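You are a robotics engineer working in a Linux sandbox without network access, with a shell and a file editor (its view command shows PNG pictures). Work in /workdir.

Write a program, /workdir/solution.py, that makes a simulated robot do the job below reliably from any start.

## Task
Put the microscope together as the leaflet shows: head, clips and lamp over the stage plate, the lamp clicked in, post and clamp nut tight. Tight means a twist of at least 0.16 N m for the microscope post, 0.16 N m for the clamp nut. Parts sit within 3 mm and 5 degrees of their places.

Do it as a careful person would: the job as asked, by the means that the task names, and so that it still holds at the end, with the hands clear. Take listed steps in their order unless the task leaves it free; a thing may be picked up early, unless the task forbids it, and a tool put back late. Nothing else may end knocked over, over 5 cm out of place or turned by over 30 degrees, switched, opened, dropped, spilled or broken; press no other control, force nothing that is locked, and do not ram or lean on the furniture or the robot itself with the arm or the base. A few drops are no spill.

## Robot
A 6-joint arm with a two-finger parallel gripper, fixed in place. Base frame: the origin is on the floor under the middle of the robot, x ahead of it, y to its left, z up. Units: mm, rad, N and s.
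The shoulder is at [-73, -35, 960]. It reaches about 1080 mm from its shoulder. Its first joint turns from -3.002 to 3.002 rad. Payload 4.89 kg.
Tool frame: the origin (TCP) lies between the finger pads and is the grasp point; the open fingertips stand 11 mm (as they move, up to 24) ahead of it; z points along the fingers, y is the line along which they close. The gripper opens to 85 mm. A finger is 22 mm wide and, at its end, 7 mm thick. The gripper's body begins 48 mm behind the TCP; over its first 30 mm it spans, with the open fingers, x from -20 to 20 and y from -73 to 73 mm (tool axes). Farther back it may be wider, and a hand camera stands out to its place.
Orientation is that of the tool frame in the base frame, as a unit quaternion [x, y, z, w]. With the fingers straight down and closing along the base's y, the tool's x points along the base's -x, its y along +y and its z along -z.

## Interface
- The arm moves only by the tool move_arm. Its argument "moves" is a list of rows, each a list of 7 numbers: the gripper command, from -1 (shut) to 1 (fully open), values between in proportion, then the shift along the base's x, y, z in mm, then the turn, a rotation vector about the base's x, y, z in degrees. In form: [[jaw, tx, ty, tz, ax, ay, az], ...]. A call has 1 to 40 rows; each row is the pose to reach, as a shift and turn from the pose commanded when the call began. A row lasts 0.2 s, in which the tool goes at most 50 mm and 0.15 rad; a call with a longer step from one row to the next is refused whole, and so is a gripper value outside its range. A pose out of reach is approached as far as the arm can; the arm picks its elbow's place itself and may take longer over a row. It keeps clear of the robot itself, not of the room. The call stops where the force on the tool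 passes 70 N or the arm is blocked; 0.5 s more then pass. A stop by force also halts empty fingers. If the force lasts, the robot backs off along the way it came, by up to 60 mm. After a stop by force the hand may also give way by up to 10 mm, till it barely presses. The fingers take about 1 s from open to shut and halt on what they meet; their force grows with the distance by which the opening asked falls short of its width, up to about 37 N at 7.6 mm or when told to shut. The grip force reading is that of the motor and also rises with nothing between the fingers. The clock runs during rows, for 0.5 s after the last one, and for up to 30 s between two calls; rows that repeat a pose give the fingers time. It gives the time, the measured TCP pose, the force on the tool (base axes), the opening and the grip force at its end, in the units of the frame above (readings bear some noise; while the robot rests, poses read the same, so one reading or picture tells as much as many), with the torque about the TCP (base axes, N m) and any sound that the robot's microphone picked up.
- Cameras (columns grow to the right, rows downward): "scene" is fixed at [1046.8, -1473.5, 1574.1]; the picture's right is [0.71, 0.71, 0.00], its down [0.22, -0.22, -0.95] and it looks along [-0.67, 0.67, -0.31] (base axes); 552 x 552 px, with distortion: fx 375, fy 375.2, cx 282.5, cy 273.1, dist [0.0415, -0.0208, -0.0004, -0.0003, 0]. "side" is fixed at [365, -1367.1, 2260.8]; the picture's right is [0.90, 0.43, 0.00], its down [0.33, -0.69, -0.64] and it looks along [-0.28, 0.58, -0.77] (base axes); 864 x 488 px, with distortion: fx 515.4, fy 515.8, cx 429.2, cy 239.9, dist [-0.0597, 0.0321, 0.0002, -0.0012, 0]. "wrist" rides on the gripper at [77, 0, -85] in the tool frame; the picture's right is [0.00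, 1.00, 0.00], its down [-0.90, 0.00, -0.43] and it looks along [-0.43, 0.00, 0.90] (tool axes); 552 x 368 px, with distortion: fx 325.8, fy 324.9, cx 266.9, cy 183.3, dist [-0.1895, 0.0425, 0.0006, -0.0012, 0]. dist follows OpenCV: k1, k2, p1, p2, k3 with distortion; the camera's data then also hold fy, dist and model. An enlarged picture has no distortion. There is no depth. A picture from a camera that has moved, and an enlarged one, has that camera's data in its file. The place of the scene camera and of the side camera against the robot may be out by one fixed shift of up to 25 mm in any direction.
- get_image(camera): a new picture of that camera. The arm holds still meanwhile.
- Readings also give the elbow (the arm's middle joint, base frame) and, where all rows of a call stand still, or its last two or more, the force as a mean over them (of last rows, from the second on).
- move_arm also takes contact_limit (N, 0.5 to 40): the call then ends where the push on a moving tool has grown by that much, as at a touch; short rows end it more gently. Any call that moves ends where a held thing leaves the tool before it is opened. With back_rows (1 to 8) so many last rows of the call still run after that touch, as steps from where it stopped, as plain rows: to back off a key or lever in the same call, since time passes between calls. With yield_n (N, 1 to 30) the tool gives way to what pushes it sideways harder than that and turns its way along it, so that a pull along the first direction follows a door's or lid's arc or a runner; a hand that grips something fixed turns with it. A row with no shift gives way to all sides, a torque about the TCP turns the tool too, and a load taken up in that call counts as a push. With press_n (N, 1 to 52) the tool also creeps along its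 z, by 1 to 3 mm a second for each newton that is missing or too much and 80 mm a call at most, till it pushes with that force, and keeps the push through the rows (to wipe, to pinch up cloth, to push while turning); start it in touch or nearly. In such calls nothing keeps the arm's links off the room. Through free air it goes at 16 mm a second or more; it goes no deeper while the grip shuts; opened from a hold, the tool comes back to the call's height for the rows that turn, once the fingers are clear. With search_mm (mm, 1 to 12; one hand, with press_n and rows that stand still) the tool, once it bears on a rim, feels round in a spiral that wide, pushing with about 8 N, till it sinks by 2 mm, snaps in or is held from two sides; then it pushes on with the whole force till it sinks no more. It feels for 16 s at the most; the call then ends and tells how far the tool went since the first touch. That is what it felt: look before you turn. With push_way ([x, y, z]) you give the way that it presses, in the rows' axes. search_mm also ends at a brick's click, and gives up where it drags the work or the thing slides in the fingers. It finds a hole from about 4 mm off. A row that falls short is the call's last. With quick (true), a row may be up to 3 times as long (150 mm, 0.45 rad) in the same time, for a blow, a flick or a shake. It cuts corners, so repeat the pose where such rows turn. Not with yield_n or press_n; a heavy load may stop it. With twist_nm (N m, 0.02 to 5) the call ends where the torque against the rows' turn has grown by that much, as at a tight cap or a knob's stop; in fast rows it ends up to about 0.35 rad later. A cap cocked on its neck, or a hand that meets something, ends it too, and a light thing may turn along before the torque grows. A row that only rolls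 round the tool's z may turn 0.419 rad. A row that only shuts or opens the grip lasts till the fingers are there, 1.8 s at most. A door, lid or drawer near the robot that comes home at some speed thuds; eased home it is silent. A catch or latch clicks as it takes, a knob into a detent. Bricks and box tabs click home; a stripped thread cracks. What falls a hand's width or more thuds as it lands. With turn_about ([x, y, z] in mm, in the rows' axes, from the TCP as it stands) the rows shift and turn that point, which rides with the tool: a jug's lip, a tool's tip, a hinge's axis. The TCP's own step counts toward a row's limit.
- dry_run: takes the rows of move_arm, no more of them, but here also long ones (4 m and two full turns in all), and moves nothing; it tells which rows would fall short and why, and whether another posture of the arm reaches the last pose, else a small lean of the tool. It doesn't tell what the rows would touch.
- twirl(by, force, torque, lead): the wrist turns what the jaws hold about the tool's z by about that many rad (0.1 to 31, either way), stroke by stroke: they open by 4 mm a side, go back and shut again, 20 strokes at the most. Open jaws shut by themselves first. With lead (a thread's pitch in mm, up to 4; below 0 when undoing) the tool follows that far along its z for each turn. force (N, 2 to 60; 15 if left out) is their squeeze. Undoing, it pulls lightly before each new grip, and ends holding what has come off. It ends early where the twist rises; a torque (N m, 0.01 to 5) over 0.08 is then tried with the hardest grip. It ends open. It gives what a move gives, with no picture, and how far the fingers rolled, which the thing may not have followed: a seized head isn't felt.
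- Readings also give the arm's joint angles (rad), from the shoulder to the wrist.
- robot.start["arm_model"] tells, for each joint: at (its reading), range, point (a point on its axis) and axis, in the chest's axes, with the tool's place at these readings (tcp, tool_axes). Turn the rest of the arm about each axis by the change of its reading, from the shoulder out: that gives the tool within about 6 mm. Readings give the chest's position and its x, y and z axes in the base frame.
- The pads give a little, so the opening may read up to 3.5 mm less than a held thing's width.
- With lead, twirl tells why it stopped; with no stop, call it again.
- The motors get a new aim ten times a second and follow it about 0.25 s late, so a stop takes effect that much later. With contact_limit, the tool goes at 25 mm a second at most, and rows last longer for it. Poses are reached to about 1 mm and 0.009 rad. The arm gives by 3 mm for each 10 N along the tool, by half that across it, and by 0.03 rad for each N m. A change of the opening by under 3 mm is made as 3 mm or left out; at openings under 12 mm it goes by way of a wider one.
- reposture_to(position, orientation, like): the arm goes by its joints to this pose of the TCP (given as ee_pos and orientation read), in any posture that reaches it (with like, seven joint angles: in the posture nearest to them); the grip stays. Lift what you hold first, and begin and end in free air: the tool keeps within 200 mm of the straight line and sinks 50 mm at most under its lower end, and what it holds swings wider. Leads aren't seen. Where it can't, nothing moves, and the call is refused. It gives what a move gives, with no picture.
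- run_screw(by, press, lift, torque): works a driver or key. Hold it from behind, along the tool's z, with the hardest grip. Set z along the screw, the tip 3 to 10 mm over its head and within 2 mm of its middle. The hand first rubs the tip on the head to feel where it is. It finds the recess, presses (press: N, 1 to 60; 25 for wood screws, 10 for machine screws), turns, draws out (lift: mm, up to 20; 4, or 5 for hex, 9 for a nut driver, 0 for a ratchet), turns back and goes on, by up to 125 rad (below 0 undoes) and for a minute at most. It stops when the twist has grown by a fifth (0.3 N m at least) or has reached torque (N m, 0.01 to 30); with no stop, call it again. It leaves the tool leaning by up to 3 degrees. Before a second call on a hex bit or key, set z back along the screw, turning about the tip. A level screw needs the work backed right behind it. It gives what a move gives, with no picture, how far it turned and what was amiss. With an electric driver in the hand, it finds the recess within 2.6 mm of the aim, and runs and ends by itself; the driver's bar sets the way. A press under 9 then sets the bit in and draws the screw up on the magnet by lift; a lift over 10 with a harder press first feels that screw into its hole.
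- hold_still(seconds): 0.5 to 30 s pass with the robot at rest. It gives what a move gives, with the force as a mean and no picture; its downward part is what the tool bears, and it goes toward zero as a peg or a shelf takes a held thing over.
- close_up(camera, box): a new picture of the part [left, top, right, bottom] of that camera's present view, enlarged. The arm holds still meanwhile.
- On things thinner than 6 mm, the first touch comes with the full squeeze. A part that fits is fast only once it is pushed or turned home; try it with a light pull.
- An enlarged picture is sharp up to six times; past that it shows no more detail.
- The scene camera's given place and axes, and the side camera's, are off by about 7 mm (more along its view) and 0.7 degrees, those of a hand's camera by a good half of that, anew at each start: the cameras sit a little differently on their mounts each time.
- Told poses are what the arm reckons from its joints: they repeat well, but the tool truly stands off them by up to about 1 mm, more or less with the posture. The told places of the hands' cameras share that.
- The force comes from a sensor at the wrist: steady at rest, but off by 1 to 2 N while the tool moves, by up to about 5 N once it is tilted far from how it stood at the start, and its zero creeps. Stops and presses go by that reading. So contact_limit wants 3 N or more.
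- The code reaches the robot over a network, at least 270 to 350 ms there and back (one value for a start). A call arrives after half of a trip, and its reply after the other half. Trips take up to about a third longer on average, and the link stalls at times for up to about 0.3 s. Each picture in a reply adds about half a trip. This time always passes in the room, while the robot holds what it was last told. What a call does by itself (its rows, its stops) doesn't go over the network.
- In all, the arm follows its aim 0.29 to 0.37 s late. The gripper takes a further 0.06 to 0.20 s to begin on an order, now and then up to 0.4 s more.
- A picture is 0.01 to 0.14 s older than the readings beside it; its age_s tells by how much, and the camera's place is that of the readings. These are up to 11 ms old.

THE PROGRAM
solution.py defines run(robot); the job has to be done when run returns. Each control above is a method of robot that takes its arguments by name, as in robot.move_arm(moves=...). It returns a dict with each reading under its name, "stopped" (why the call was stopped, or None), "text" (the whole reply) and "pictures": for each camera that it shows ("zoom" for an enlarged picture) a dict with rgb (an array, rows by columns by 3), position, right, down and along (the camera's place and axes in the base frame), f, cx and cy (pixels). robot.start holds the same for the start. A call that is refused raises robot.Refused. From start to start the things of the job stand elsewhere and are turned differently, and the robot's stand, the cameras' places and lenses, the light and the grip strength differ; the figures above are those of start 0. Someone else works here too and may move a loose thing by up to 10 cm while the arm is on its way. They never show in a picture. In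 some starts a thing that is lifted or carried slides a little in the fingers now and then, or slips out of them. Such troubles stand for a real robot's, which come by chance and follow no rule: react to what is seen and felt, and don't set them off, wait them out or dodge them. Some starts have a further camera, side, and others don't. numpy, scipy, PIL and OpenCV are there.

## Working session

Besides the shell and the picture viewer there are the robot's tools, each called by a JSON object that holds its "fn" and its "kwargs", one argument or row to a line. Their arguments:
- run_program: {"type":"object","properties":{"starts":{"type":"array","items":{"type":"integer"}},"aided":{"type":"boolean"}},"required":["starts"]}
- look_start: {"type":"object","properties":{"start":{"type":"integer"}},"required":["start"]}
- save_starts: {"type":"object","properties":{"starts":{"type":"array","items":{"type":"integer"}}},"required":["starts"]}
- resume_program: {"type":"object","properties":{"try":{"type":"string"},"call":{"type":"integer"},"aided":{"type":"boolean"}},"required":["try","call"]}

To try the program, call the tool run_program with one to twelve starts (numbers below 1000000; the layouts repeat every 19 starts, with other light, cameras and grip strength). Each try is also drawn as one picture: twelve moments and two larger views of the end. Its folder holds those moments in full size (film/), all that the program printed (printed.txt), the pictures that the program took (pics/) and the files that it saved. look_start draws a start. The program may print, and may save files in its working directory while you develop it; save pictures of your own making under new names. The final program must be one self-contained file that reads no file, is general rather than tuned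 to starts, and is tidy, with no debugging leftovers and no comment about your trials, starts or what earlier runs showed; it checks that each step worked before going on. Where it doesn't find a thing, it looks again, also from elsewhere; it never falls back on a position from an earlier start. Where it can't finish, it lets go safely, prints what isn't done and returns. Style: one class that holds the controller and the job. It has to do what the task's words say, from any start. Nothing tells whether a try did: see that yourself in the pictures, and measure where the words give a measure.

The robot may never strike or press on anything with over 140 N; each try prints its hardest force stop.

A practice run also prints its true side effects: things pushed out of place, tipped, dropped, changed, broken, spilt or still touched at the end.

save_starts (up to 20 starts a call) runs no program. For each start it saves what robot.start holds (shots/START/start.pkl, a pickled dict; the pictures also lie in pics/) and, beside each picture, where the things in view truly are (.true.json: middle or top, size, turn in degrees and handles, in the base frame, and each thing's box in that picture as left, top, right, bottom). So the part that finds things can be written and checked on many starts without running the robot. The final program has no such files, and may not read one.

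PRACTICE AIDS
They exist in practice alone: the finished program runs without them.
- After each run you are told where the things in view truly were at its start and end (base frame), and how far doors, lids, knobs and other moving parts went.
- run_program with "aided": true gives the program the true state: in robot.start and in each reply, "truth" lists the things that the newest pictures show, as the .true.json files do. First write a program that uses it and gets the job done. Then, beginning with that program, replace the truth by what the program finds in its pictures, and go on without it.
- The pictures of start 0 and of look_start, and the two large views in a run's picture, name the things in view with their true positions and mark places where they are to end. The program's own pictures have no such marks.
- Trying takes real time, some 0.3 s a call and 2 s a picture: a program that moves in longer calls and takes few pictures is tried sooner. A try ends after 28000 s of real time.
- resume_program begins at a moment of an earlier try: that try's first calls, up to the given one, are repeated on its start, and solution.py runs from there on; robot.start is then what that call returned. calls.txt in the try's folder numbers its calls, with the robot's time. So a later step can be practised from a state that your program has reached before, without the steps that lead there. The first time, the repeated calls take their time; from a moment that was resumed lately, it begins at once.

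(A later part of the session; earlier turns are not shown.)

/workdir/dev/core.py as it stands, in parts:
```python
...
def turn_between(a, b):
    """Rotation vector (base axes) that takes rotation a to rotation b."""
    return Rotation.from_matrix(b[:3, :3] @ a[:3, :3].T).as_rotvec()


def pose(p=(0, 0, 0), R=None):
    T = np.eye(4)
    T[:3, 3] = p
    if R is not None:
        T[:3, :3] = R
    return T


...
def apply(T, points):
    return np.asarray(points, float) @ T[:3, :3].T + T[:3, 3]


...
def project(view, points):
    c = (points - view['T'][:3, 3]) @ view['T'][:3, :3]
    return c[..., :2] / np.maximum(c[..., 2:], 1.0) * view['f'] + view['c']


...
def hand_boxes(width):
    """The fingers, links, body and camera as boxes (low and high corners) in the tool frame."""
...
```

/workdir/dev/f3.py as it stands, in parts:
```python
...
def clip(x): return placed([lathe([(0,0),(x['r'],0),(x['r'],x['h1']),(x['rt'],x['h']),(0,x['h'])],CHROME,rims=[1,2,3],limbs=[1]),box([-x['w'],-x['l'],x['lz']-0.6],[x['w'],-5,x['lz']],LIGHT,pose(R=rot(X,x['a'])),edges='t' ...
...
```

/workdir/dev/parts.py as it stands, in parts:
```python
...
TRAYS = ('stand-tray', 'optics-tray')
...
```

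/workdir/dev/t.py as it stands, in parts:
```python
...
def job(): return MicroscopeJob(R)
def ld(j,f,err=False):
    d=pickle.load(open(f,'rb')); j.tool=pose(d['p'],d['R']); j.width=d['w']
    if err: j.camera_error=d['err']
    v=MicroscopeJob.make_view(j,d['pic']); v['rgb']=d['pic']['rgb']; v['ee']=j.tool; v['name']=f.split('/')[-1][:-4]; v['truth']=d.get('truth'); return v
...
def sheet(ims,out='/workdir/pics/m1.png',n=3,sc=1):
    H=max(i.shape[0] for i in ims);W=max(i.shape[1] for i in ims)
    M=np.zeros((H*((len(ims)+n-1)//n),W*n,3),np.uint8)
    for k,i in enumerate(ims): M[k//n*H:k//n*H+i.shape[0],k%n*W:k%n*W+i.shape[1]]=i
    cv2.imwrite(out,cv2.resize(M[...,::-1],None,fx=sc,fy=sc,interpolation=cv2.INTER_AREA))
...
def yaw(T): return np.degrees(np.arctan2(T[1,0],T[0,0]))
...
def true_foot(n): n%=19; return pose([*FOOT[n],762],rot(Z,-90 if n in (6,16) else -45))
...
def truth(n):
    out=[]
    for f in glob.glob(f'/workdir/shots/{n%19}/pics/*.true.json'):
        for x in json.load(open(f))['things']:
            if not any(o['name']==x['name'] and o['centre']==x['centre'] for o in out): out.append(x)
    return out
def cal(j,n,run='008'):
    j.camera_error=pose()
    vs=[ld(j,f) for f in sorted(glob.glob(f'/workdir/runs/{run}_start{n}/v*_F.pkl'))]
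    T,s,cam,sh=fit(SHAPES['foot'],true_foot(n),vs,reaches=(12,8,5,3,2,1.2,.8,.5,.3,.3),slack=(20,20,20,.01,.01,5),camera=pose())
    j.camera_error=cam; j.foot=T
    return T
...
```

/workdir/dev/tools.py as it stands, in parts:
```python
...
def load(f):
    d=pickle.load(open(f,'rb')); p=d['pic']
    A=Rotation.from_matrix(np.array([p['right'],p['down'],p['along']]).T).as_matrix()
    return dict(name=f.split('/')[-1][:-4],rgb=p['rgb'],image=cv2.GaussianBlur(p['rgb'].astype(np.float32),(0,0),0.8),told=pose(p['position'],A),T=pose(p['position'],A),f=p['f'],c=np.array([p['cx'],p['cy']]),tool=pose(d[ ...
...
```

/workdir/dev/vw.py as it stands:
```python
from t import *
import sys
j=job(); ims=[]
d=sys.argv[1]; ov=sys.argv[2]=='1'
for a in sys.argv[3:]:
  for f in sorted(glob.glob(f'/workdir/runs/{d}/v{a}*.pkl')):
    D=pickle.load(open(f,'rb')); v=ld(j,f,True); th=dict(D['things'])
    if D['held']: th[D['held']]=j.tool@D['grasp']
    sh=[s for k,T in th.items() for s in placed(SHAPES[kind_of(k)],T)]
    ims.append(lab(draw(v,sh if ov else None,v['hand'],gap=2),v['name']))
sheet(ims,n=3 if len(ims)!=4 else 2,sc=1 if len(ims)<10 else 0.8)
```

{"fn": "run_program", "kwargs": {
  "starts": [1,11]
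}}

```text
start 1: the program ran to its end; ended at 1281 s after 493 calls; force stops 0; side effects: none; picture: runs/014_start1/film.png
truly, at the start (base frame, mm): round stage plate middle [163.0, 791.0, 754.0], turned -49.0 degrees; stage clip middle [53.0, 727.0, 749.0], turned -11.0 degrees; stage clip middle [106.0, 713.0, 758.0], turned -49.0 degrees; stop ring middle [65.0, 813.0, 750.0], turned -49.0 degrees; focus arm middle [25.0, 890.0, 764.0], turned -49.0 degrees; microscope head middle [479.0, 458.0, 797.0], turned -53.0 degrees; eyepiece middle [324.0, 515.0, 766.0], turned -53.0 degrees; eyepiece middle [393.0, 401.0, 766.0], turned -138.0 degrees; spot lamp middle [446.0, 542.0, 752.0], turned -92.0 degrees; microscope post middle [118.0, 858.0, 811.0], turned -49.0 degrees; clamp nut middle [22.0, 776.0, 753.0], turned -49.0 degrees
truly, at the end (base frame, mm): round stage plate middle [234.0, 643.0, 762.0], turned -64.0 degrees; stage clip middle [263.0, 643.0, 763.0], turned -46.0 degrees; stage clip middle [233.0, 672.0, 763.0], turned -44.0 degrees; stop ring middle [293.0, 702.0, 842.0], turned -24.0 degrees; focus arm middle [150.0, 614.0, 769.0], turned -48.0 degrees; microscope head middle [479.0, 458.0, 797.0], turned -53.0 degrees; eyepiece middle [324.0, 515.0, 766.0], turned -53.0 degrees; eyepiece middle [393.0, 401.0, 766.0], turned -138.0 degrees; spot lamp middle [287.0, 645.0, 788.0], turned -44.0 degrees; microscope post middle [292.0, 702.0, 833.0], turned -66.0 degrees; clamp nut middle [22.0, 776.0, 753.0], turned -49.0 degrees; blue parts tray middle [73.0, 826.0, 748.0], turned -49.0 degrees; microscope foot middle [251.0, 661.0, 759.0], turned -45.0 degrees
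ed one
arm: it slipped out of the fingers
[251] search arm 0.13  at [152.9 618.6 760.2] tilt 0
[257] search arm 0.13  at [155.5 618.6 766.4] tilt 0
[263] search arm 0.10  at [181.6 572.9 762.4] tilt 0
[269] search arm none
[275] search arm none
   [278] w=0.0 F=[0.5 0.  0.6] out of reach, approached as far as the arm can: row 16 (row 16: the arm would meet the robot's body; short by 11.0 mm and 0.157 rad)
   [279] w=0.0 F=[ 0.4 -0.5  0.3] out of reach, approached as far as the arm can: row 1 (row 1: the arm would meet the robot's body; short by 25.0 mm and 0.122 rad)
[285] search arm none
[291] search arm none
[297] search arm 0.05  at [351.6 185.6 762.3] tilt 0
[303] search arm none
arm: it cannot be found
[309] search arm 0.13  at [151.8 617.5 762. ] tilt 0
[315] search arm 0.13  at [155.3 618.2 767.2] tilt 0
[321] search arm 0.06  at [ 51.6 522.8 766.7] tilt 0
[327] search arm none
[333] search arm none
   [336] w=0.0 F=[ 0.8 -0.1 -0.5] out of reach, approached as far as the arm can: row 15 (row 15: the arm would meet the robot's body; short by 10.0 mm and 0.157 rad)
[342] search arm 0.05  at [-19.7 597.6 763.6] tilt 0
[348] search arm none
[354] search arm none
[360] search arm 0.06  at [504.8  69.4 760.2] tilt 0
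[366] search arm none
arm: it cannot be found
[372] search arm 0.14  at [152.9 618.7 762.7] tilt 0
[378] search arm 0.13  at [155.1 617.8 764.2] tilt 0
[384] search arm 0.11  at [181.7 572.2 760.2] tilt 0
[390] search arm none
[396] search arm none
   [399] w=0.0 F=[-0.2  0.4  0.2] out of reach, approached as far as the arm can: row 14 (row 14: the arm would meet the robot's body; short by 3.0 mm and 0.052 rad)
[405] search arm 0.05  at [-131.1  707.8  763.7] tilt 0
[411] search arm none
[417] search arm none
[423] search arm 0.05  at [371.8 195.6 760.8] tilt 0
[429] search arm none
arm: it cannot be found
[435] search arm 0.13  at [153.7 619.2 762.7] tilt 0
[441] search arm 0.12  at [154.7 618.1 765.7] tilt 0
[447] search arm 0.10  at [180.2 574.3 760.6] tilt 0
[453] search arm none
[459] search arm none
   [462] w=0.0 F=[0.  0.1 0.1] out of reach, approached as far as the arm can: row 14 (row 14: the arm would meet the robot's body; short by 4.0 mm and 0.07 rad)
[468] search arm 0.05  at [-17.  595.1 763.1] tilt 0
[474] search arm none
[480] search arm none
[486] search arm 0.05  at [492.4  79.4 762.7] tilt 0
[492] search arm none
arm: it cannot be found
Stopped: the arm could not be fitted. Not done: arm, nut, head, eyepiece 1, eyepiece 2.

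start 11: the program ran to its end; ended at 1357 s after 469 calls; force stops 0; side effects: none; picture: runs/014_start11/film.png
truly, at the start (base frame, mm): round stage plate middle [159.0, 788.0, 754.0], turned -45.0 degrees; stage clip middle [69.0, 769.0, 752.0], turned -39.0 degrees; stage clip middle [109.0, 706.0, 758.0], turned -45.0 degrees; stop ring middle [78.0, 808.0, 750.0], turned -128.0 degrees; focus arm middle [14.0, 877.0, 764.0], turned -45.0 degrees; microscope head middle [473.0, 476.0, 797.0], turned -48.0 degrees; eyepiece middle [314.0, 521.0, 766.0], turned -48.0 degrees; eyepiece middle [381.0, 418.0, 766.0], turned -66.0 degrees; spot lamp middle [363.0, 525.0, 752.0], turned -147.0 degrees; microscope post middle [110.0, 852.0, 811.0], turned -45.0 degrees; clamp nut middle [39.0, 773.0, 753.0], turned -69.0 degrees; microscope foot middle [251.0, 661.0, 759.0], turned -45.0 degrees; blue parts tray middle [67.0, 817.0, 748.0], turned -45.0 degrees; blue parts tray middle [411.0, 495.0, 748.0], turned -48.0 degrees
truly, at the end (base frame, mm): round stage plate middle [233.0, 643.0, 762.0], turned -66.0 degrees; stage clip middle [263.0, 643.0, 763.0], turned -45.0 degrees; stage clip middle [233.0, 672.0, 763.0], turned -45.0 degrees; stop ring middle [292.0, 702.0, 842.0], turned -139.0 degrees; focus arm middle [260.0, 668.0, 868.0], turned -43.0 degrees; microscope head middle [235.0, 641.0, 889.0], turned -47.0 degrees; eyepiece middle [206.0, 652.0, 937.0], turned -54.0 degrees; eyepiece middle [244.0, 611.0, 937.0], turned -60.0 degrees; spot lamp middle [287.0, 645.0, 788.0], turned -46.0 degrees; microscope post middle [292.0, 702.0, 833.0], turned -64.0 degrees; clamp nut middle [292.0, 702.0, 897.0], turned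 -110.0 degrees; microscope foot middle [251.0, 661.0, 759.0], turned -45.0 degrees; blue parts tray middle [411.0, 495.0, 748.0], turned -48.0 degrees; microscope leaflet middle [434.0, 885.0, 873.0], turned -50.0 degrees; blue parts tray middle [67.0, 817.0, 748.0], turned -45.0 degrees
piece 1
[400] measure head 0.75 GOAL [1.4 0.8 1.2] [-0.3 -0.2  0.2]
[404] measure eyepiece 1 0.90 [0.2 0.2 0.1] [ 0.  -0.1  0.1] at [ 41.8 779.  767.8] tilt 0
[404] plan eyepiece 1 goal cost 1.4 lean (7 18) w 29 held 20.0 play 6 6
[407] before eyepiece 1 0.81 [ 0.2 -0.2 -0.1] [ 0.  -0.1  2.9] at [ 42.  779.2 767.7] tilt 0
[408] down eyepiece 1 0.00 [ 0.1 -0.   0.7] [0.  0.2 0.2] F=[-0.5  0.1  1.2]
[410] shut eyepiece 1 0.90 [-0.1  0.3  0.6] [-0.1  0.1 -0.4] w=28.8
[413] grasp eyepiece 1 0.85 [ 0.  0. -0.] [-0.  -0.1 -0.1] w=28.8
[414] base head 0.74 [ 0.2  0.2 -0. ] [ 0.  -0.  -0.6] at [235.  642.1 888.3] tilt 1
[415] touch eyepiece 1 2.60 [-0.3  0.1  2.6] [-0.2  0.  -0.3] F=[-0.7 -0.4  0.6]
   [416] w=28.8 F=[-4.7  1.9  5.5] the tool went since the first touch: [1.9, -1.2, 0.0]
[416] felt eyepiece 1 2.17 [ 0.5 -1.9  2.2] [-0.1 -0.1 -1.1] F=[-4.7  1.9  5.5]
[423] measure eyepiece 1 0.83 GOAL [1.7 0.7 1.4] [-0.2  0.2 89.1]
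[423] plan eyepiece 1 goal cost 1.4 lean (18 18) w 29 held 20.0 play 6 6
[426] before eyepiece 1 0.84 [-1.   0.3  0.5] [-0.1  0.5  0.2] at [205.1 650.3 938.5] tilt 25
[427] down eyepiece 1 0.00 [0.3 0.3 0.2] [ 0.2 -0.3  0.1] F=[-1.3  0.2  0.6]
[429] shut eyepiece 1 0.71 [ 0.5  0.1 -0.1] [-0.2  0.2 -0.3] w=28.3
[432] grasp eyepiece 1 0.84 [-0.2 -0.   0.1] [ 0.1 -0.3  0.1] w=28.3
[433] base head 0.73 [ 1.5  0.8 -0. ] [-0.  -0.  -1.1] at [236.3 641.7 888.3] tilt 1
[434] touch eyepiece 1 2.02 [-0.1  0.1  2. ] [0.2 0.1 0.4] F=[-2.4  0.6 -0.3]
   [435] w=28.3 F=[-8.2 -0.2  6.2] the tool went since the first touch: [0.9, 0.8, 0.5]
[435] felt eyepiece 1 1.93 [1.2 0.5 1.9] [ 0.7  0.1 -0.8] F=[-8.2 -0.2  6.2]
[442] measure eyepiece 1 0.82 GOAL [-0.1  0.7  1.4] [-0.3 -0.2 88.6]
== [442] t=1301 eyepiece 2
[446] measure head 0.72 GOAL [2.  0.7 1.4] [-0.5  0.2 -2.3]
[450] measure eyepiece 2 0.88 [-0.  -0.5  0. ] [ 0.1  0.  -0.1] at [380.8 417.8 767.6] tilt 0
[450] plan eyepiece 2 goal cost 1.3 lean (7 18) w 29 held 20.0 play 6 6
[453] before eyepiece 2 0.76 [ 0.2 -0.3  0.4] [  0.    0.1 140.5] at [380.5 417.7 768. ] tilt 0
[454] down eyepiece 2 0.00 [ 0.7 -0.5 -0.5] [0.  0.1 0.2] F=[-1.1 -0.3  1.3]
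[456] shut eyepiece 2 0.86 [0.4 0.1 0.4] [-0.1  0.  -0.1] w=28.8
[459] grasp eyepiece 2 0.80 [ 0.  0. -0.] [-0.  -0.1 -0. ] w=28.8
[460] base head 0.69 [-0.2  0.2 -0. ] [0.  0.  0.1] at [235.4 641.8 888.6] tilt 0
[461] touch eyepiece 2 1.59 [ 0.2 -0.3  1.6] [-0.1  0.2 -0.2] F=[-1.5  0.1  0.2]
[468] measure eyepiece 2 0.85 GOAL [0.3 0.5 1.3] [-0.  -0.1 90.2]
```

```bash
cd /workdir; grep -v "^\[.*\] search\|cannot be found" runs/014_start1/printed.txt | cut -c1-190 | head -130
```

```text
== [30] t=65 plate
[36] measure plate 0.82 [-0.1 -0.2  0.4] [-0.1  0.1 -0. ] at [163.1 791.1 754.2] tilt 0
[36] plan plate goal cost 5.8 lean (0 0) w 58 held 2.5 play 6 6
[39] before plate 0.93 [-0.   0.2 -0.2] [-0.   0.1 95.3] at [163.2 791.3 754. ] tilt 0
[40] down plate 0.00 [ 0.2  0.3 -0.2] [-0.1  0.  -0.1] F=[ 0.5 -0.7  0.6]
[42] shut plate 0.87 [-0.2 -0.1  0.2] [ 0.  -0.4  0. ] w=57.3
[45] grasp plate 0.82 [ 0.   0.  -0.1] [ 0.1  0.2 -0. ] w=57.3
[46] base foot 0.96 [ 0.2 -0.1  0. ] [ 0. -0. -0.] at [251.5 660.8 758.1] tilt 0
[47] touch plate 0.38 [0.5 0.  0.4] [-0.2  0.1 -0.1] F=[0.2 0.1 1.4]
[54] measure plate 0.68 GOAL [-0.6  0.1  0.7] [ -0.2  -0.2 103.8]
== [54] t=127 clip 1
[60] measure clip 1 0.86 [ 0.5  0.5 -0.6] [-0.2  0.1  0. ] at [106.8 712.6 758.1] tilt 1
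[60] plan clip 1 goal cost 2.8 lean (9 8) w 12 held 7.0 play 6 6
[63] before clip 1 0.89 [-0.1  0.2  0.4] [ 1.7 -0.6 -0.1] at [106.8 712.8 757.9] tilt 1
[64] down clip 1 0.00 [ 0.2 -0.3 -0.1] [-0.  -0.1 -0. ] F=[0.7 0.5 0.6]
[66] shut clip 1 0.84 [ 0.1  0.1 -0.1] [ 0.2 -0.3  0.6] w=12.0
[69] grasp clip 1 0.86 [-0.1  0.  -0.3] [-0.  -2.3 -0. ] w=12.0
[70] base foot 0.99 [ 0.2 -0.  -0. ] [ 0.   0.  -0.1] at [251.5 660.9 758.1] tilt 0
[71] touch clip 1 -0.19 [-0.1  0.6 -0.2] [ 0.3  0.1 -0.2] F=[ 0.7 -0.1  0.6]
[78] measure clip 1 0.83 GOAL [-0.   0.1  1.1] [-0.4 -1.  -0.6]
== [78] t=175 clip 2
[84] measure clip 2 0.79 [ 0.  -0.1  0.7] [1.2 1.6 0.6] at [ 53.1 727.3 750.1] tilt 17
[84] plan clip 2 goal cost 2.8 lean (10 8) w 12 held 7.0 play 6 6
[87] before clip 2 0.88 [-0.   0.4 -1.3] [ 0.3  0.8 -0.1] at [ 53.2 728.  748.9] tilt 18
[88] down clip 2 0.00 [-0.  -0.3 -0.2] [-0.   0.2 -0.1] F=[-0.1 -0.5 -0.5]
[90] shut clip 2 0.83 [-0.3  0.1 -0.3] [0.2 0.5 1.2] w=12.0
[93] grasp clip 2 0.82 [-0.4  0.2  0.8] [-0.6 -2.7 -0.7] w=12.0
[94] base foot 0.98 [-0.1  0.2  0. ] [0. 0. 0.] at [251.5 661.2 758.1] tilt 0
[95] touch clip 2 0.92 [-0.5  0.3  0.9] [-0.   0.2 -0.1] F=[1.4 0.3 1.4]
[102] measure clip 2 0.83 GOAL [-0.1  0.4  1.9] [-0.4 -1.  -1. ]
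== [102] t=224 lamp
[108] measure lamp 0.63 [ 0.7 -0.  -0.4] [ 1.3 -2.3  3. ] at [444.9 542.  751.5] tilt 90
[108] plan lamp floor cost 2.7 lean (12 14) w 18 held 14.0 play 6 6
[111] before lamp 0.73 [0.2 0.3 0. ] [ 0.3  0.4 -0.8] at [444.9 541.9 751.7] tilt 90
[112] down lamp 0.00 [-0.  -0.9 -4. ] [-0.2  0.   0.1] F=[ 0.1 -0.4  1.2]
lamp: the fingers met something on their way to it
[117] measure lamp 0.61 [ 0.3  0.1 -0.1] [-0.1  0.2 -0.5] at [444.9 541.9 751.9] tilt 90
[117] plan lamp floor cost 2.7 lean (13 14) w 18 held 14.0 play 6 6
[120] before lamp 0.71 [-0.4  0.2  0.5] [0.2 0.1 0.9] at [445.3 541.8 751.7] tilt 90
[121] down lamp 0.00 [ 0.3  0.5 -4.6] [0.1 0.1 0.1] F=[ 0.5 -0.8  2.6]
lamp: the fingers met something on their way to it
[126] measure lamp 0.59 [ 0.1 -0.2  0.2] [ 0.  -0.1  0.2] at [445.  542.2 751.9] tilt 90
[126] plan lamp floor cost 2.8 lean (15 15) w 18 held 20.5 play 3.5 6
[129] before lamp 0.72 [-1.7 -0.3  1.5] [ 0.  -0.6  3.7] at [446.5 542.3 750.7] tilt 91
[130] down lamp 0.00 [-0.1 -0.2 -0.1] [-0.1 -0.1  0.1] F=[-0.5 -0.8  0.1]
[132] shut lamp 0.69 [-0.3 -0.1  0.3] [-0.   0.3  0. ] w=17.6
[135] grasp lamp 0.71 [-0.4  0.   0.3] [ 0.2 -0.4 -0.7] w=17.6
[136] touch lamp 0.00 [-0.   0.3  0.4] [ 0.   0.2 -0.2] F=[0.7 1.  0.4]
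[143] measure lamp 0.60 [-0.3 -0.3 -0.4] [0.  0.3 0.3] at [374.8 560.2 751.7] tilt 90
[143] plan lamp goal cost 4.7 lean (52 37) w 18 held 12.5 play 6 6
[146] before lamp 0.73 [-1.7 -0.1 -1.2] [ 0.6 -2.6 -0.5] at [376.  559.5 748.8] tilt 92
[147] down lamp 0.00 [-0.4  0.4  0.3] [-0.   0.   0.1] F=[-1.1 -2.1  1.6]
[149] shut lamp 0.77 [-0.7 -0.   0.6] [ 0.  2. -0.] w=17.6
[152] grasp lamp 0.72 [-1.  -0.3  1.6] [0.1 1.1 0.5] w=17.6
[153] base foot 0.97 [-0.1  0.3  0. ] [-0.  0. -0.] at [251.6 661.2 758.1] tilt 0
[154] touch lamp 7.82 [-1.   0.1  7.8] [ 0.1 -0.1  0.2] F=[ 0.   1.5 -2.9]
   [155] w=17.6 F=[ 0.5 -0.2  0.2] the tool went since the first touch: [-0.5, 1.2, 0.1] | stopped in row 8: it sank and bears again, or is held from two sides; the commanded pose is now the
[155] felt lamp 1.22 [-2.1 -0.3  1.2] [ 0.5 -0.1  1.4] F=[ 0.5 -0.2  0.2]
   [156] w=17.6 F=[-1.9 -4.8 24.4] heard: snap
[156] pressed lamp -0.32 [-2.   0.2 -0.3] [0.7 1.1 1.5] F=[-1.9 -4.8 24.4]
[163] measure lamp 0.80 GOAL [-0.5 -0.   0.1] [0.2 0.3 1.4]
== [163] t=380 post
[169] measure post 0.83 [-0.1 -0.3  0. ] [-0.1 -0.1 -0.3] at [118.9 858.5 809.9] tilt 0
[169] plan post goal cost 0.9 lean (0 0) w 20 held 31.5 play 6 6
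[172] before post 0.86 [ 0.5  0.2 -0. ] [  0.1   0.  -14.2] at [118.8 859.  809.8] tilt 0
[173] down post 0.00 [ 0.3 -0.2  0.1] [-0.4  0.2 -0.2] F=[0.7 0.6 0.3]
[175] shut post 0.81 [-0.7  0.1  1. ] [-0.2  0.5  0. ] w=19.5
[178] grasp post 0.85 [ 0.2 -0.1 -0.5] [ 0.  -0.2  0. ] w=19.5
[179] base foot 0.98 [-0.1 -0.1  0. ] [ 0.  0. -0.] at [251.3 661.  758.1] tilt 0
[180] touch post 5.57 [0.2 0.1 5.6] [-0.  -0.2 -0.3] F=[-1.6 -2.4 -1.3]
   [181] w=31.2 F=[ 0.6 -0.1 -0.6] fingers rolled: 18.326 | strokes: 7
[181] twirl post 2.99 [0.9 0.6 2.6] [ -0.5   1.1 149.5] F=[ 0.6 -0.1 -0.6]
   [182] w=31.2 F=[ 0.   0.1 -0.4] fingers rolled: 6.65 | strokes: 5 | stopped: the twist at the wrist rose to the torque asked for
[182] twirl post 1.88 [1.  0.4 3.7] [-0.1 -0.5  0. ] F=[ 0.   0.1 -0.4]
[188] measure post 0.82 GOAL [-0.5  0.1  0.8] [ 0.2 -0.  -0.2]
== [188] t=538 ring
[194] measure ring 0.88 [ 0.1 -0.1  0.9] [-0.   0.1 -0. ] at [ 65.6 813.3 750.4] tilt 0
[194] plan ring goal cost 1.7 lean (0 0) w 36 held 10.0 play 6 6
[197] before ring 0.87 [ 0.3  0.  -0.3] [ -0.1   0.  165.1] at [ 65.7 813.  750.1] tilt 0
[198] down ring 0.00 [0.  0.4 0.4] [-0.2 -0.   0.3] F=[ 0.1  0.5 -0.2]
[200] shut ring 0.77 [-0.1  0.   0.7] [ 0.1 -0.7 -0. ] w=34.7
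[203] grasp ring 0.78 [-0.1 -0.   0.2] [-0.5 -0.5 -0.1] w=34.7
[204] base foot 0.96 [-0.   0.1  0. ] [ 0.   0.  -0.1] at [251.4 661.1 758.1] tilt 0
[205] touch ring 48.80 [ 0.2 -0.1 48.8] [ 0.2 -0.1 -0.2] F=[-0.1  0.   1.1]
   [206] w=34.7 F=[ 0.5 -0.3  0.3] the tool went since the first touch: [-0.5, -0.1, -47.4] | stopped in row 8: it sank and bears again, or is held from two sides; the commanded pose is now 
[206] felt ring 1.30 [0.1 0.2 1.3] [-0.2 -0.3 -0.4] F=[ 0.5 -0.3  0.3]
[213] measure ring 0.94 GOAL [-0.4 -0.1  0.7] [ -0.   -0.2 100.9]
== [213] t=593 arm
[219] measure arm 0.74 [ 0.2 -0.5  0.1] [-0.1  0.1  0. ] at [ 25.4 890.4 763.1] tilt 0
[219] plan arm goal cost 1.2 lean (7 7) w 36 held 28.0 play 6 6
[222] before arm 0.75 [ 0.1 -0.   0.1] [0.1 0.  0. ] at [ 25.5 890.3 763.2] tilt 0
[223] down arm 0.00 [-0.1  0.2  0. ] [-0.2  0.1  0.1] F=[ 0.  -0.5 -0.2]
[225] shut arm 0.68 [-0.3 -0.1  0. ] [-0.  -0.1 -0.2] w=36.0
[228] grasp arm 0.23 [-0.3  0.4  1. ] [ 0.1 -1.7  0.2] w=35.2
arm: it does not lie in the fingers as it should
[237] measure arm 0.71 [-0.4 -9.6 -8.9] [ -0.1   0.7 -15.9] at [ 13.8 892.8 763.1] tilt 0
[237] plan arm goal cost 1.3 lean (7 7) w 36 held 28.0 play 6 6
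[240] before arm 0.75 [ 0.1 -0.2  0.3] [-0.1  0.  -0.1] at [ 13.7 892.8 763.5] tilt 0
[241] down arm 0.00 [-0.1  0.6 -0.5] [ 0.3 -0.2 -0.1] F=[-0.6 -0.5  0.5]
[243] shut arm 0.65 [ 0.  -0.5 -0.1] [-0.  -0.1 -0.4] w=36.0
   [245] w=0.0 F=[-0.2 -1.1 -0.7] stopped in row 22: the held thing left the tool; the commanded pose is now the measured one
arm: it slipped out of the fingers
   [278] w=0.0 F=[0.5 0.  0.6] out of reach, approached as far as the arm can: row 16 (row 16: the arm would meet the robot's body; short by 11.0 mm and 0.157 rad)
   [279] w=0.0 F=[ 0.4 -0.5  0.3] out of reach, approached as far as the arm can: row 1 (row 1: the arm would meet the robot's body; short by 25.0 mm and 0.122 rad)
   [336] w=0.0 F=[ 0.8 -0.1 -0.5] out of reach, approached as far as the arm can: row 15 (row 15: the arm would meet the robot's body; short by 10.0 mm and 0.157 rad)
   [399] w=0.0 F=[-0.2  0.4  0.2] out of reach, approached as far as the arm can: row 14 (row 14: the arm would meet the robot's body; short by 3.0 mm and 0.052 rad)
   [462] w=0.0 F=[0.  0.1 0.1] out of reach, approached as far as the arm can: row 14 (row 14: the arm would meet the robot's body; short by 4.0 mm and 0.07 rad)
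Stopped: the arm could not be fitted. Not done: arm, nut, head, eyepiece 1, eyepiece 2.
```

```bash
cd /workdir/dev; python vw.py 014_start1 0 23 24 25[0-3]
```

```text
(no output)
```

View /workdir/pics/m1.png

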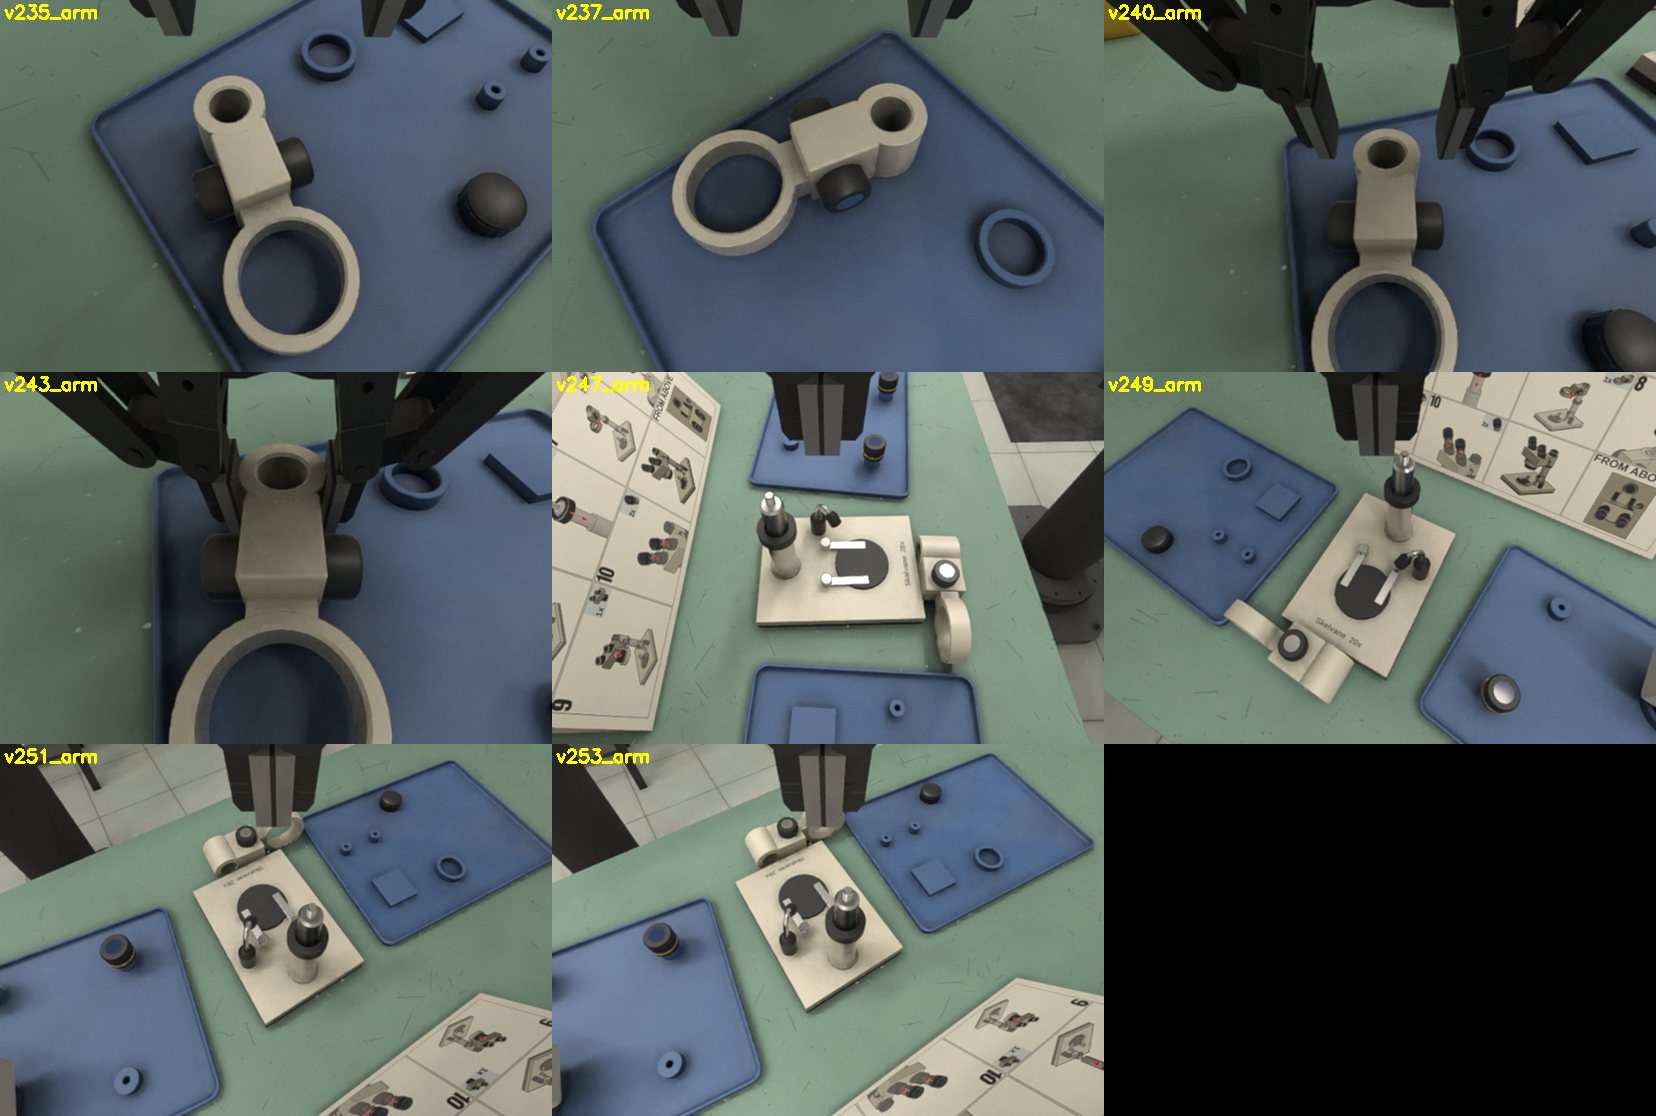

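```bash
cd /workdir/dev; grep -h "lifted F" ../runs/009_start2/printed.txt ../runs/010_start2/printed.txt ../runs/013_start2/printed.txt | cut -c1-80; grep -v "^\[.*\] \(before\|base\|down\)" ../runs/014_start11/printed.txt | cut -c1-150 | sed -n '8,62p'; sed -n '225,246p' ../runs/014_start1/calls.txt | cut -c1-200; python vw.py 014_start1 1 225 228 229
```

```text
[41] lifted F [-0.2  0.7 -0.4] T [-0.11 -0.02  0.  ] w 57.1 g 42.4 mean force: [
[63] lifted F [-0.3  0.1  0. ] T [-0.02 -0.06  0.01] w 11.9 g 42.7 mean force: [
[85] lifted F [ 0.  -0.3  0.4] T [ 0.05 -0.02  0.01] w 11.9 g 42.8 mean force: [
[107] lifted F [ 0.   0.5 -1. ] T [-0.03  0.01 -0.03] w 18.2 g 42.9 mean force: 
[136] lifted F [-0.2  0.6 -1.6] T [-0.09 -0.03  0.01] w 20.1 g 43.0 mean force: 
[161] lifted F [-0.2  0.5  0.2] T [-0.07 -0.03  0.01] w 36.0 g 42.8 mean force: 
[184] lifted F [-0.4  0.9 -1.4] T [-0.07 -0.09  0.03] w 36.0 g 42.6 mean force: 
[206] lifted F [-0.5  0.3  0.2] T [-0.05 -0.05  0.01] w 29.0 g 42.8 mean force: 
[231] lifted F [-1.1  1.3 -3.6] T [-0.19 -0.15  0.02] w 50.2 g 42.0 mean force: 
[254] lifted F [-0.7  1.4  1.3] T [-0.17 -0.14  0.05] w 28.7 g 42.8 mean force: 
[277] lifted F [-0.7  0.4  0.8] T [-0.03 -0.13  0.03] w 28.7 g 42.8 mean force: 
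== [54] t=128 clip 1
[60] measure clip 1 0.85 [-0.1  0.9 -2.5] [0.7 1.9 0.4] at [109.2 706.1 758.8] tilt 1
[60] plan clip 1 goal cost 2.8 lean (8 7) w 12 held 7.0 play 6 6
[66] shut clip 1 0.84 [ 0.   0.1 -0.9] [ 0.1 -0.8 -0.3] w=12.0
[69] grasp clip 1 0.89 [-0.2 -0.   0.6] [ 0.1 -1.5  0.1] w=12.0
[71] touch clip 1 0.02 [ 0.1 -0.   0. ] [ 0.1  0.1 -0.1] F=[-0.1 -0.4  2.2]
[78] measure clip 1 0.82 GOAL [ 0.2 -0.2  0.6] [-0.8 -0.9 -0. ]
== [78] t=176 clip 2
[84] measure clip 2 0.83 [ 0.2  0.3 -0.5] [-1.8 -0.9 -0.7] at [ 69.4 768.7 753.5] tilt 169
[88] measure ring 0.85 [ 0.1  0.2 -0.6] [-0. -0.  0.] at [ 77.9 807.8 750.9] tilt 0
[88] plan ring floor cost 3.0 lean (15 15) w 36 held 5.5 play 6 6
[94] shut ring 0.68 [ 0.4  0.1 -0. ] [-0.1 -1.5  0.1] w=35.3
[97] grasp ring 0.71 [ 0.  0. -0.] [ 0.   0.2 -0.1] w=35.3
[98] touch ring 1.64 [0.6 0.7 1.6] [ 0.1 -0.1 -0.1] F=[-0.9  0.5  1.2]
[105] measure clip 2 0.88 [-0.2 -0.   0.5] [0.1 0.2 0.1] at [ 69.2 768.7 753.1] tilt 169
[109] measure nut 0.86 [ 0.1  0.1 -1.9] [ 0.   0.1 -0.1] at [ 39.1 773.2 753. ] tilt 0
[109] plan nut floor cost 1.7 lean (0 0) w 30 held 11.0 play 6 6
clip 2: it has been moved
[116] measure clip 2 0.85 [-0.1  0.4 -0.8] [0.  0.  0.1] at [ 69.1 768.6 753.9] tilt 169
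[120] measure nut 0.03 [-0.1 -0.7 -0.4] [ 0. -0. -0.] at [ 39.3 772.6 752.6] tilt 0
[126] search nut 0.71  at [ 65.8 833.3 754.1] tilt 0
[130] measure nut 0.88 [ 0.4  0.2 -0.8] [ 0.1  0.2 -2.7] at [ 65.4 833.6 753.3] tilt 0
[130] plan nut floor cost 2.3 lean (15 15) w 30 held 9.0 play 6 6
[136] shut nut 0.80 [ 0.   0.3 -0.1] [-0.1 -0.3  0.2] w=29.6
[139] grasp nut 0.87 [-0.  -0.   0.1] [0.  0.2 0.1] w=29.6
[140] touch nut 0.75 [0.6 0.1 0.7] [-0.   0.2  0.1] F=[0.2 0.8 2.4]
[147] measure clip 2 0.88 [ 0.1 -0.3  0.3] [-0.1  0.1 -0.1] at [ 69.3 768.7 753.6] tilt 169
[151] measure nut 0.84 [-0.1 -0.   0.3] [ 0.1  0.1 -0.8] at [ 20.7 786.2 753.5] tilt 0
[151] plan nut floor cost 1.6 lean (0 0) w 30 held 11.0 play 6 6
[157] shut nut 0.86 [-0.   0.2  0.2] [ 0.1  0.3 -0. ] w=29.6
[160] grasp nut 0.85 [ 0.  -0.  -0.2] [-0.1 -0.3  0. ] w=29.6
[161] touch nut 1.56 [-0.1  0.7  1.6] [-0.2  0.1 -0. ] F=[-0.6 -0.4  1.5]
[168] measure clip 2 0.87 [ 0.1 -0.   0.4] [ 0.1  0.3 -0. ] at [ 69.4 768.6 753.2] tilt 169
[168] plan clip 2 flip cost 4.2 lean (41 44) w 12 held 8.5 play 6 6
[174] shut clip 2 0.90 [-2.   0.5  3.1] [-0.   0.1 -0.3] w=12.0
[177] grasp clip 2 0.85 [ 0.1 -0.   0.1] [ 0.1  0.3 -0.2] w=12.0
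[178] flipped clip 2 0.00 [-0.7 -0.6 -2.3] [-0.1  0.3 -0.4] F=[-2.4  0.7  6.2]
[185] measure clip 2 0.88 [0.5 1.5 0.2] [1.3 0.  0.6] at [ 42.5 779.  749.8] tilt 17
[185] plan clip 2 goal cost 3.0 lean (10 7) w 12 held 7.0 play 6 6
[191] shut clip 2 0.88 [-0.6  0.4  0.2] [-0.3 -2.3 -0.3] w=12.0
[194] grasp clip 2 0.93 [ 0.2 -0.1 -0.2] [ 0.3  0.6 -0. ] w=12.0
[196] touch clip 2 -0.29 [ 0.2  0.3 -0.3] [ 0.1 -0.  -0.1] F=[-0.8  0.   1.2]
[203] measure clip 2 0.78 GOAL [ 0.  -0.1  0.9] [-0.8 -1.   0.1]
== [203] t=455 lamp
[209] measure lamp 0.65 [-1.  -0.1 -0.7] [ 0.6 -0.3  1.2] at [362.8 526.3 752.3] tilt 90
[213] measure eyepiece 1 0.90 [ 0.1 -0.9  0.2] [0.  0.1 0. ] at [313.4 521.5 767.6] tilt 0
[213] plan eyepiece 1 floor cost 1.0 lean (0 0) w 29 held 19.0 play 6 6
[219] shut eyepiece 1 0.85 [0.2 0.1 0.3] [-0.2  0.1 -0. ] w=28.8
[222] grasp eyepiece 1 0.90 [-0. -0.  0.] [ 0. -0. -0.] w=28.8
[223] touch eyepiece 1 2.16 [0.2 0.  2.2] [-0.1  0.1  0.2] F=[-0.9  0.   1. ]
[230] measure lamp 0.65 [ 0.4  0.1 -0.2] [ 0.1 -0.   0.1] at [362.6 526.5 752.7] tilt 90
[230] plan lamp floor cost 1.5 lean (0 1) w 18 held 20.0 play 6 6
[236] shut lamp 0.56 [ 0.4  0.4 -0.3] [-0.  -0.2 -1.3] w=18.1
[239] grasp lamp 0.60 [-1.3 -0.6  1.5] [0.1 0.4 1.7] w=17.6
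[240] touch lamp -0.21 [-0.2  0.   0.4] [-0.3 -0.   0. ] F=[-1.3  0.2  1.4]
225 616.8 s close_up
226 619.1 s move_arm
227 624.6 s move_arm
228 624.9 s close_up
229 631.5 s move_arm
230 633.8 s move_arm
231 635.1 s move_arm
232 636.9 s move_arm
233 639.1 s move_arm
234 641.8 s move_arm
235 642.1 s close_up
236 646.3 s move_arm
237 646.6 s close_up
238 648.5 s move_arm
239 651.9 s move_arm
240 652.2 s close_up
241 655.5 s move_arm
242 657.3 s move_arm
243 657.6 s close_up
244 659.9 s move_arm
245 665.8 s move_arm
246 670.1 s move_arm
```

View /workdir/pics/m1.png

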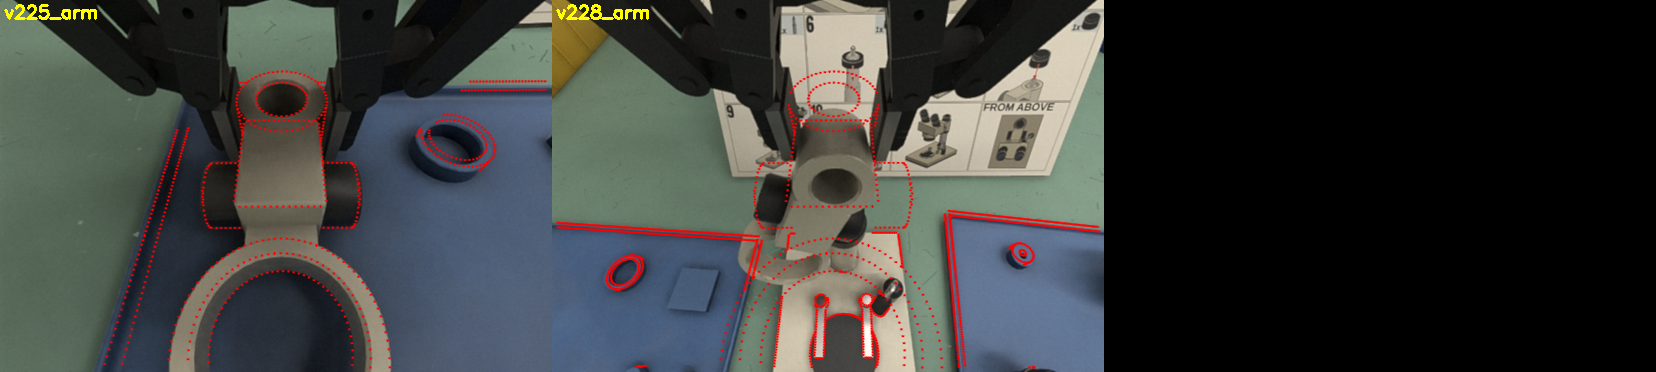

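```bash
cd /workdir/dev; cat > a17.py <<'E'
from t import *
j=job()
for n in (0,1,3,5,6,7,9,11,15,16):
    F=cal(j,n); print(n,(F[:3,3]-true_foot(n)[:3,3]),j.camera_error[:3,3],np.degrees(turn_between(pose(),j.camera_error)))
for r in ('014_start1','014_start11'):
    D=pickle.load(open(f'../runs/{r}/s030.pkl','rb')); print(r,D['things']['foot'][:3,3],D['camera_error'][:3,3])
E
python a17.py; python vw.py 014_start1 1 106 108 111 146 149 152 161 163 132
```

```text
0 [0.88 0.17 0.44] [-0.97 -0.36 -4.63] [-0.17 -0.2  -0.34]
1 [ 0.34  0.09 -0.57] [-1.55  2.9   0.93] [-0.11 -0.45 -0.21]
3 [-0.05  0.02 -0.01] [-1.37  1.26  0.25] [-0.51 -0.4   0.23]
5 [-0.48  0.61 -0.29] [-1.02  0.13  1.86] [ 0.21 -0.06 -0.36]
6 [ 0.52 -0.58 -0.13] [ 1.69  0.67 -3.79] [-0.22 -0.21 -0.4 ]
7 [-0.43  0.24 -0.87] [ 2.58  2.27 -3.46] [-0.41  0.09  0.06]
9 [-0.65 -0.2  -0.8 ] [-4.01 -0.86 -2.05] [ 0.16 -0.09 -0.09]
11 [ 0.24  0.39 -0.11] [-3.01 -0.35 -2.5 ] [ 0.32  0.31 -0.07]
15 [ 0.35  0.43 -0.04] [ 3.76 -0.47  1.25] [ 0.11 -0.25  0.02]
16 [ 0.34 -0.41 -0.11] [0.92 1.24 6.89] [0.11 0.25 0.72]
014_start1 [251.41 661.01 761.39] [-2.    3.11  1.13]
014_start11 [251.17 661.31 762.19] [-2.97 -0.66 -2.67]
```

View /workdir/pics/m1.png

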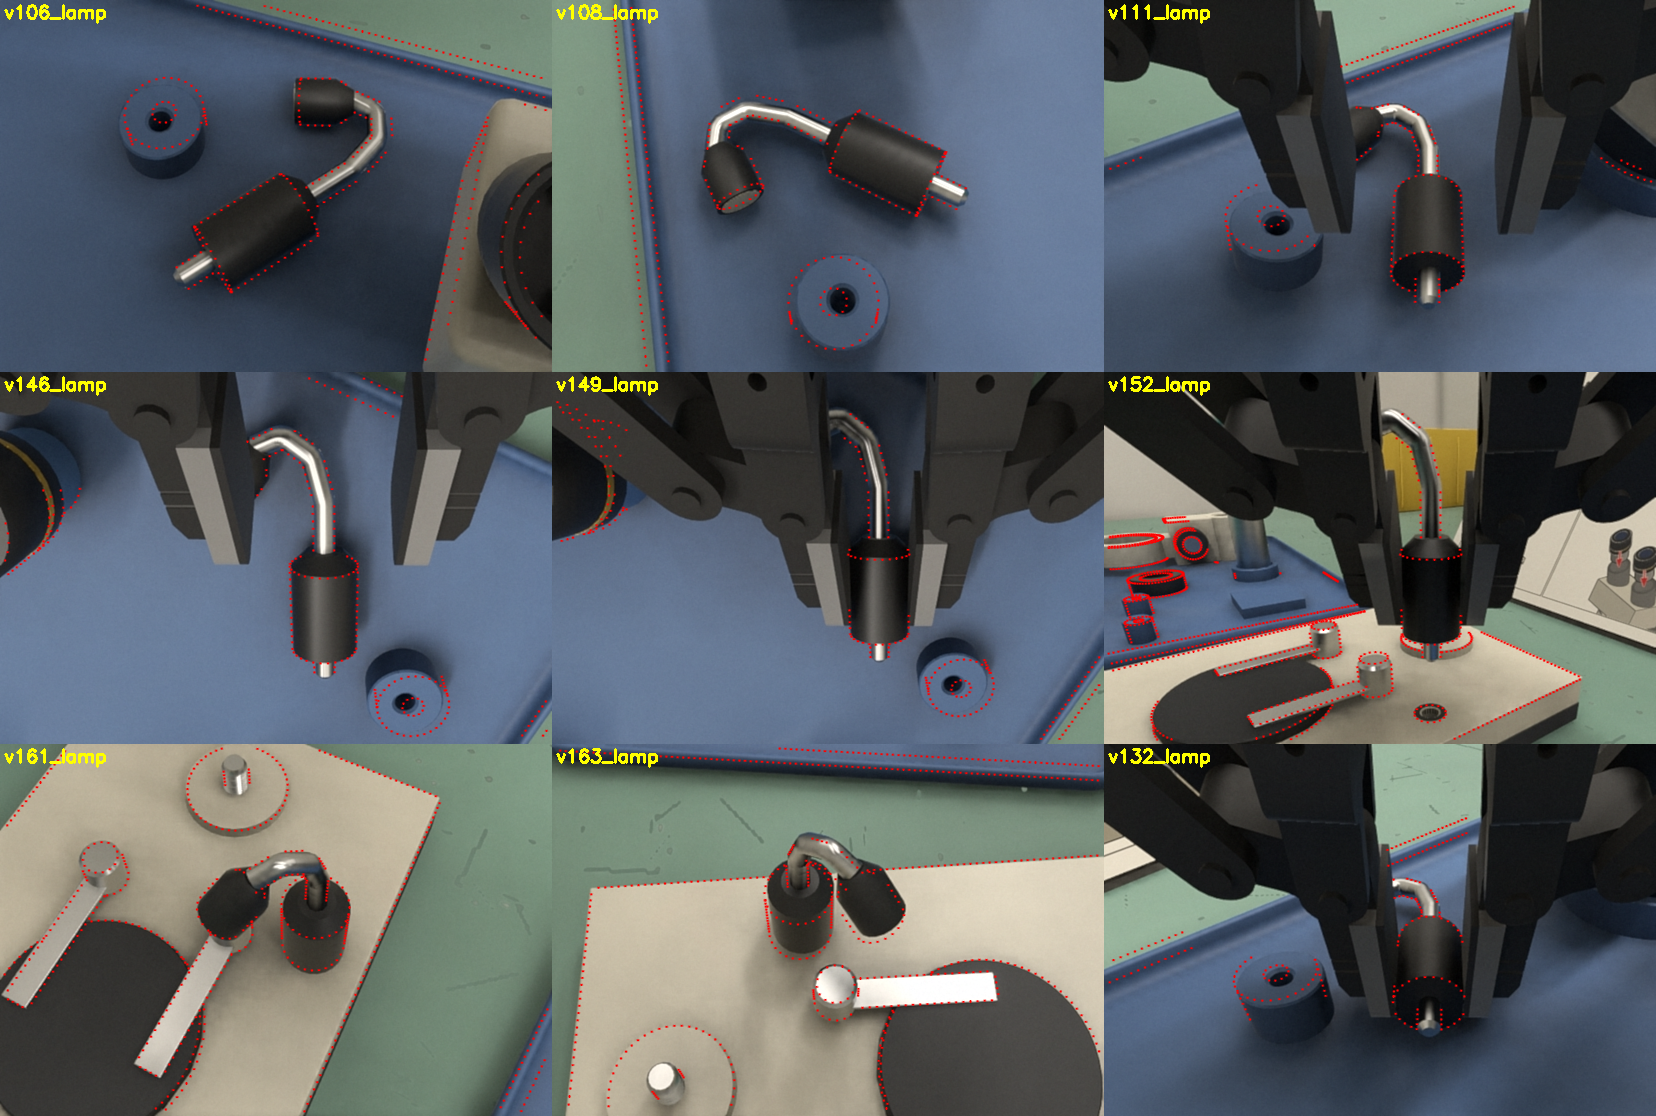

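```bash
cd /workdir/dev; cat > a18.py <<'E'
from t import *
j=job()
for n in (0,1,3,5,6,7,9,11,15,16):
    th=pickle.load(open(f'things{n}.pkl','rb')); out=[]
    for k in TRAYS:
        T=th[k]; tr=[x for x in truth(n) if 'tray' in x['name'] and np.linalg.norm(np.array(x['centre'])[:2]-T[:2,3])<20]
        if tr: out.append(f"{k} {(T[:3,3]-[*tr[0]['centre'][:2],744])@T[:3,:3]} {yaw(T)-tr[0]['yaw']:.1f}")
    print(n,*out)
ims=[]
for f in ('v111_lamp','v146_lamp','v149_lamp','v243_arm'):
    v=ld(j,f'../runs/014_start1/{f}.pkl',True)
    im=cv2.resize(v['rgb'],None,fx=1.5,fy=1.5,interpolation=cv2.INTER_CUBIC); im=np.clip(im.astype(float)*2.2,0,255).astype(np.uint8)
    for lo,hi in hand_boxes(j.width)[[0,1,2,4,5,6]]:
        P=apply(j.tool,[[hi[0],lo[1],lo[2]],[hi[0],hi[1],lo[2]],[hi[0],hi[1],hi[2]],[hi[0],lo[1],hi[2]]])
        cv2.polylines(im,[np.round(project(v,P)*1.5).astype(int)],True,(255,0,0),1)
    ims.append(im[::-1,::-1])
sheet(ims,n=2)
E
python a18.py
```

```text
0
1
3 optics-tray [-0.25  2.34 -1.31] -0.0
5 optics-tray [-0.88  2.49 -1.87] 0.0
6 stand-tray [-1.71  1.9   0.19] -0.7
7 stand-tray [-2.22  2.45 -1.92] 0.1
9 optics-tray [-0.81  2.9  -1.89] 0.3
11 stand-tray [-0.58  2.12 -0.47] 0.0 optics-tray [ 0.1   2.37 -1.5 ] -0.1
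15 stand-tray [-0.05  2.64 -1.74] -0.1 optics-tray [-0.27  1.72 -1.43] -0.3
16 stand-tray [-1.72  2.94  1.27] -0.1 optics-tray [-2.05  1.16 -0.24] 0.1
```

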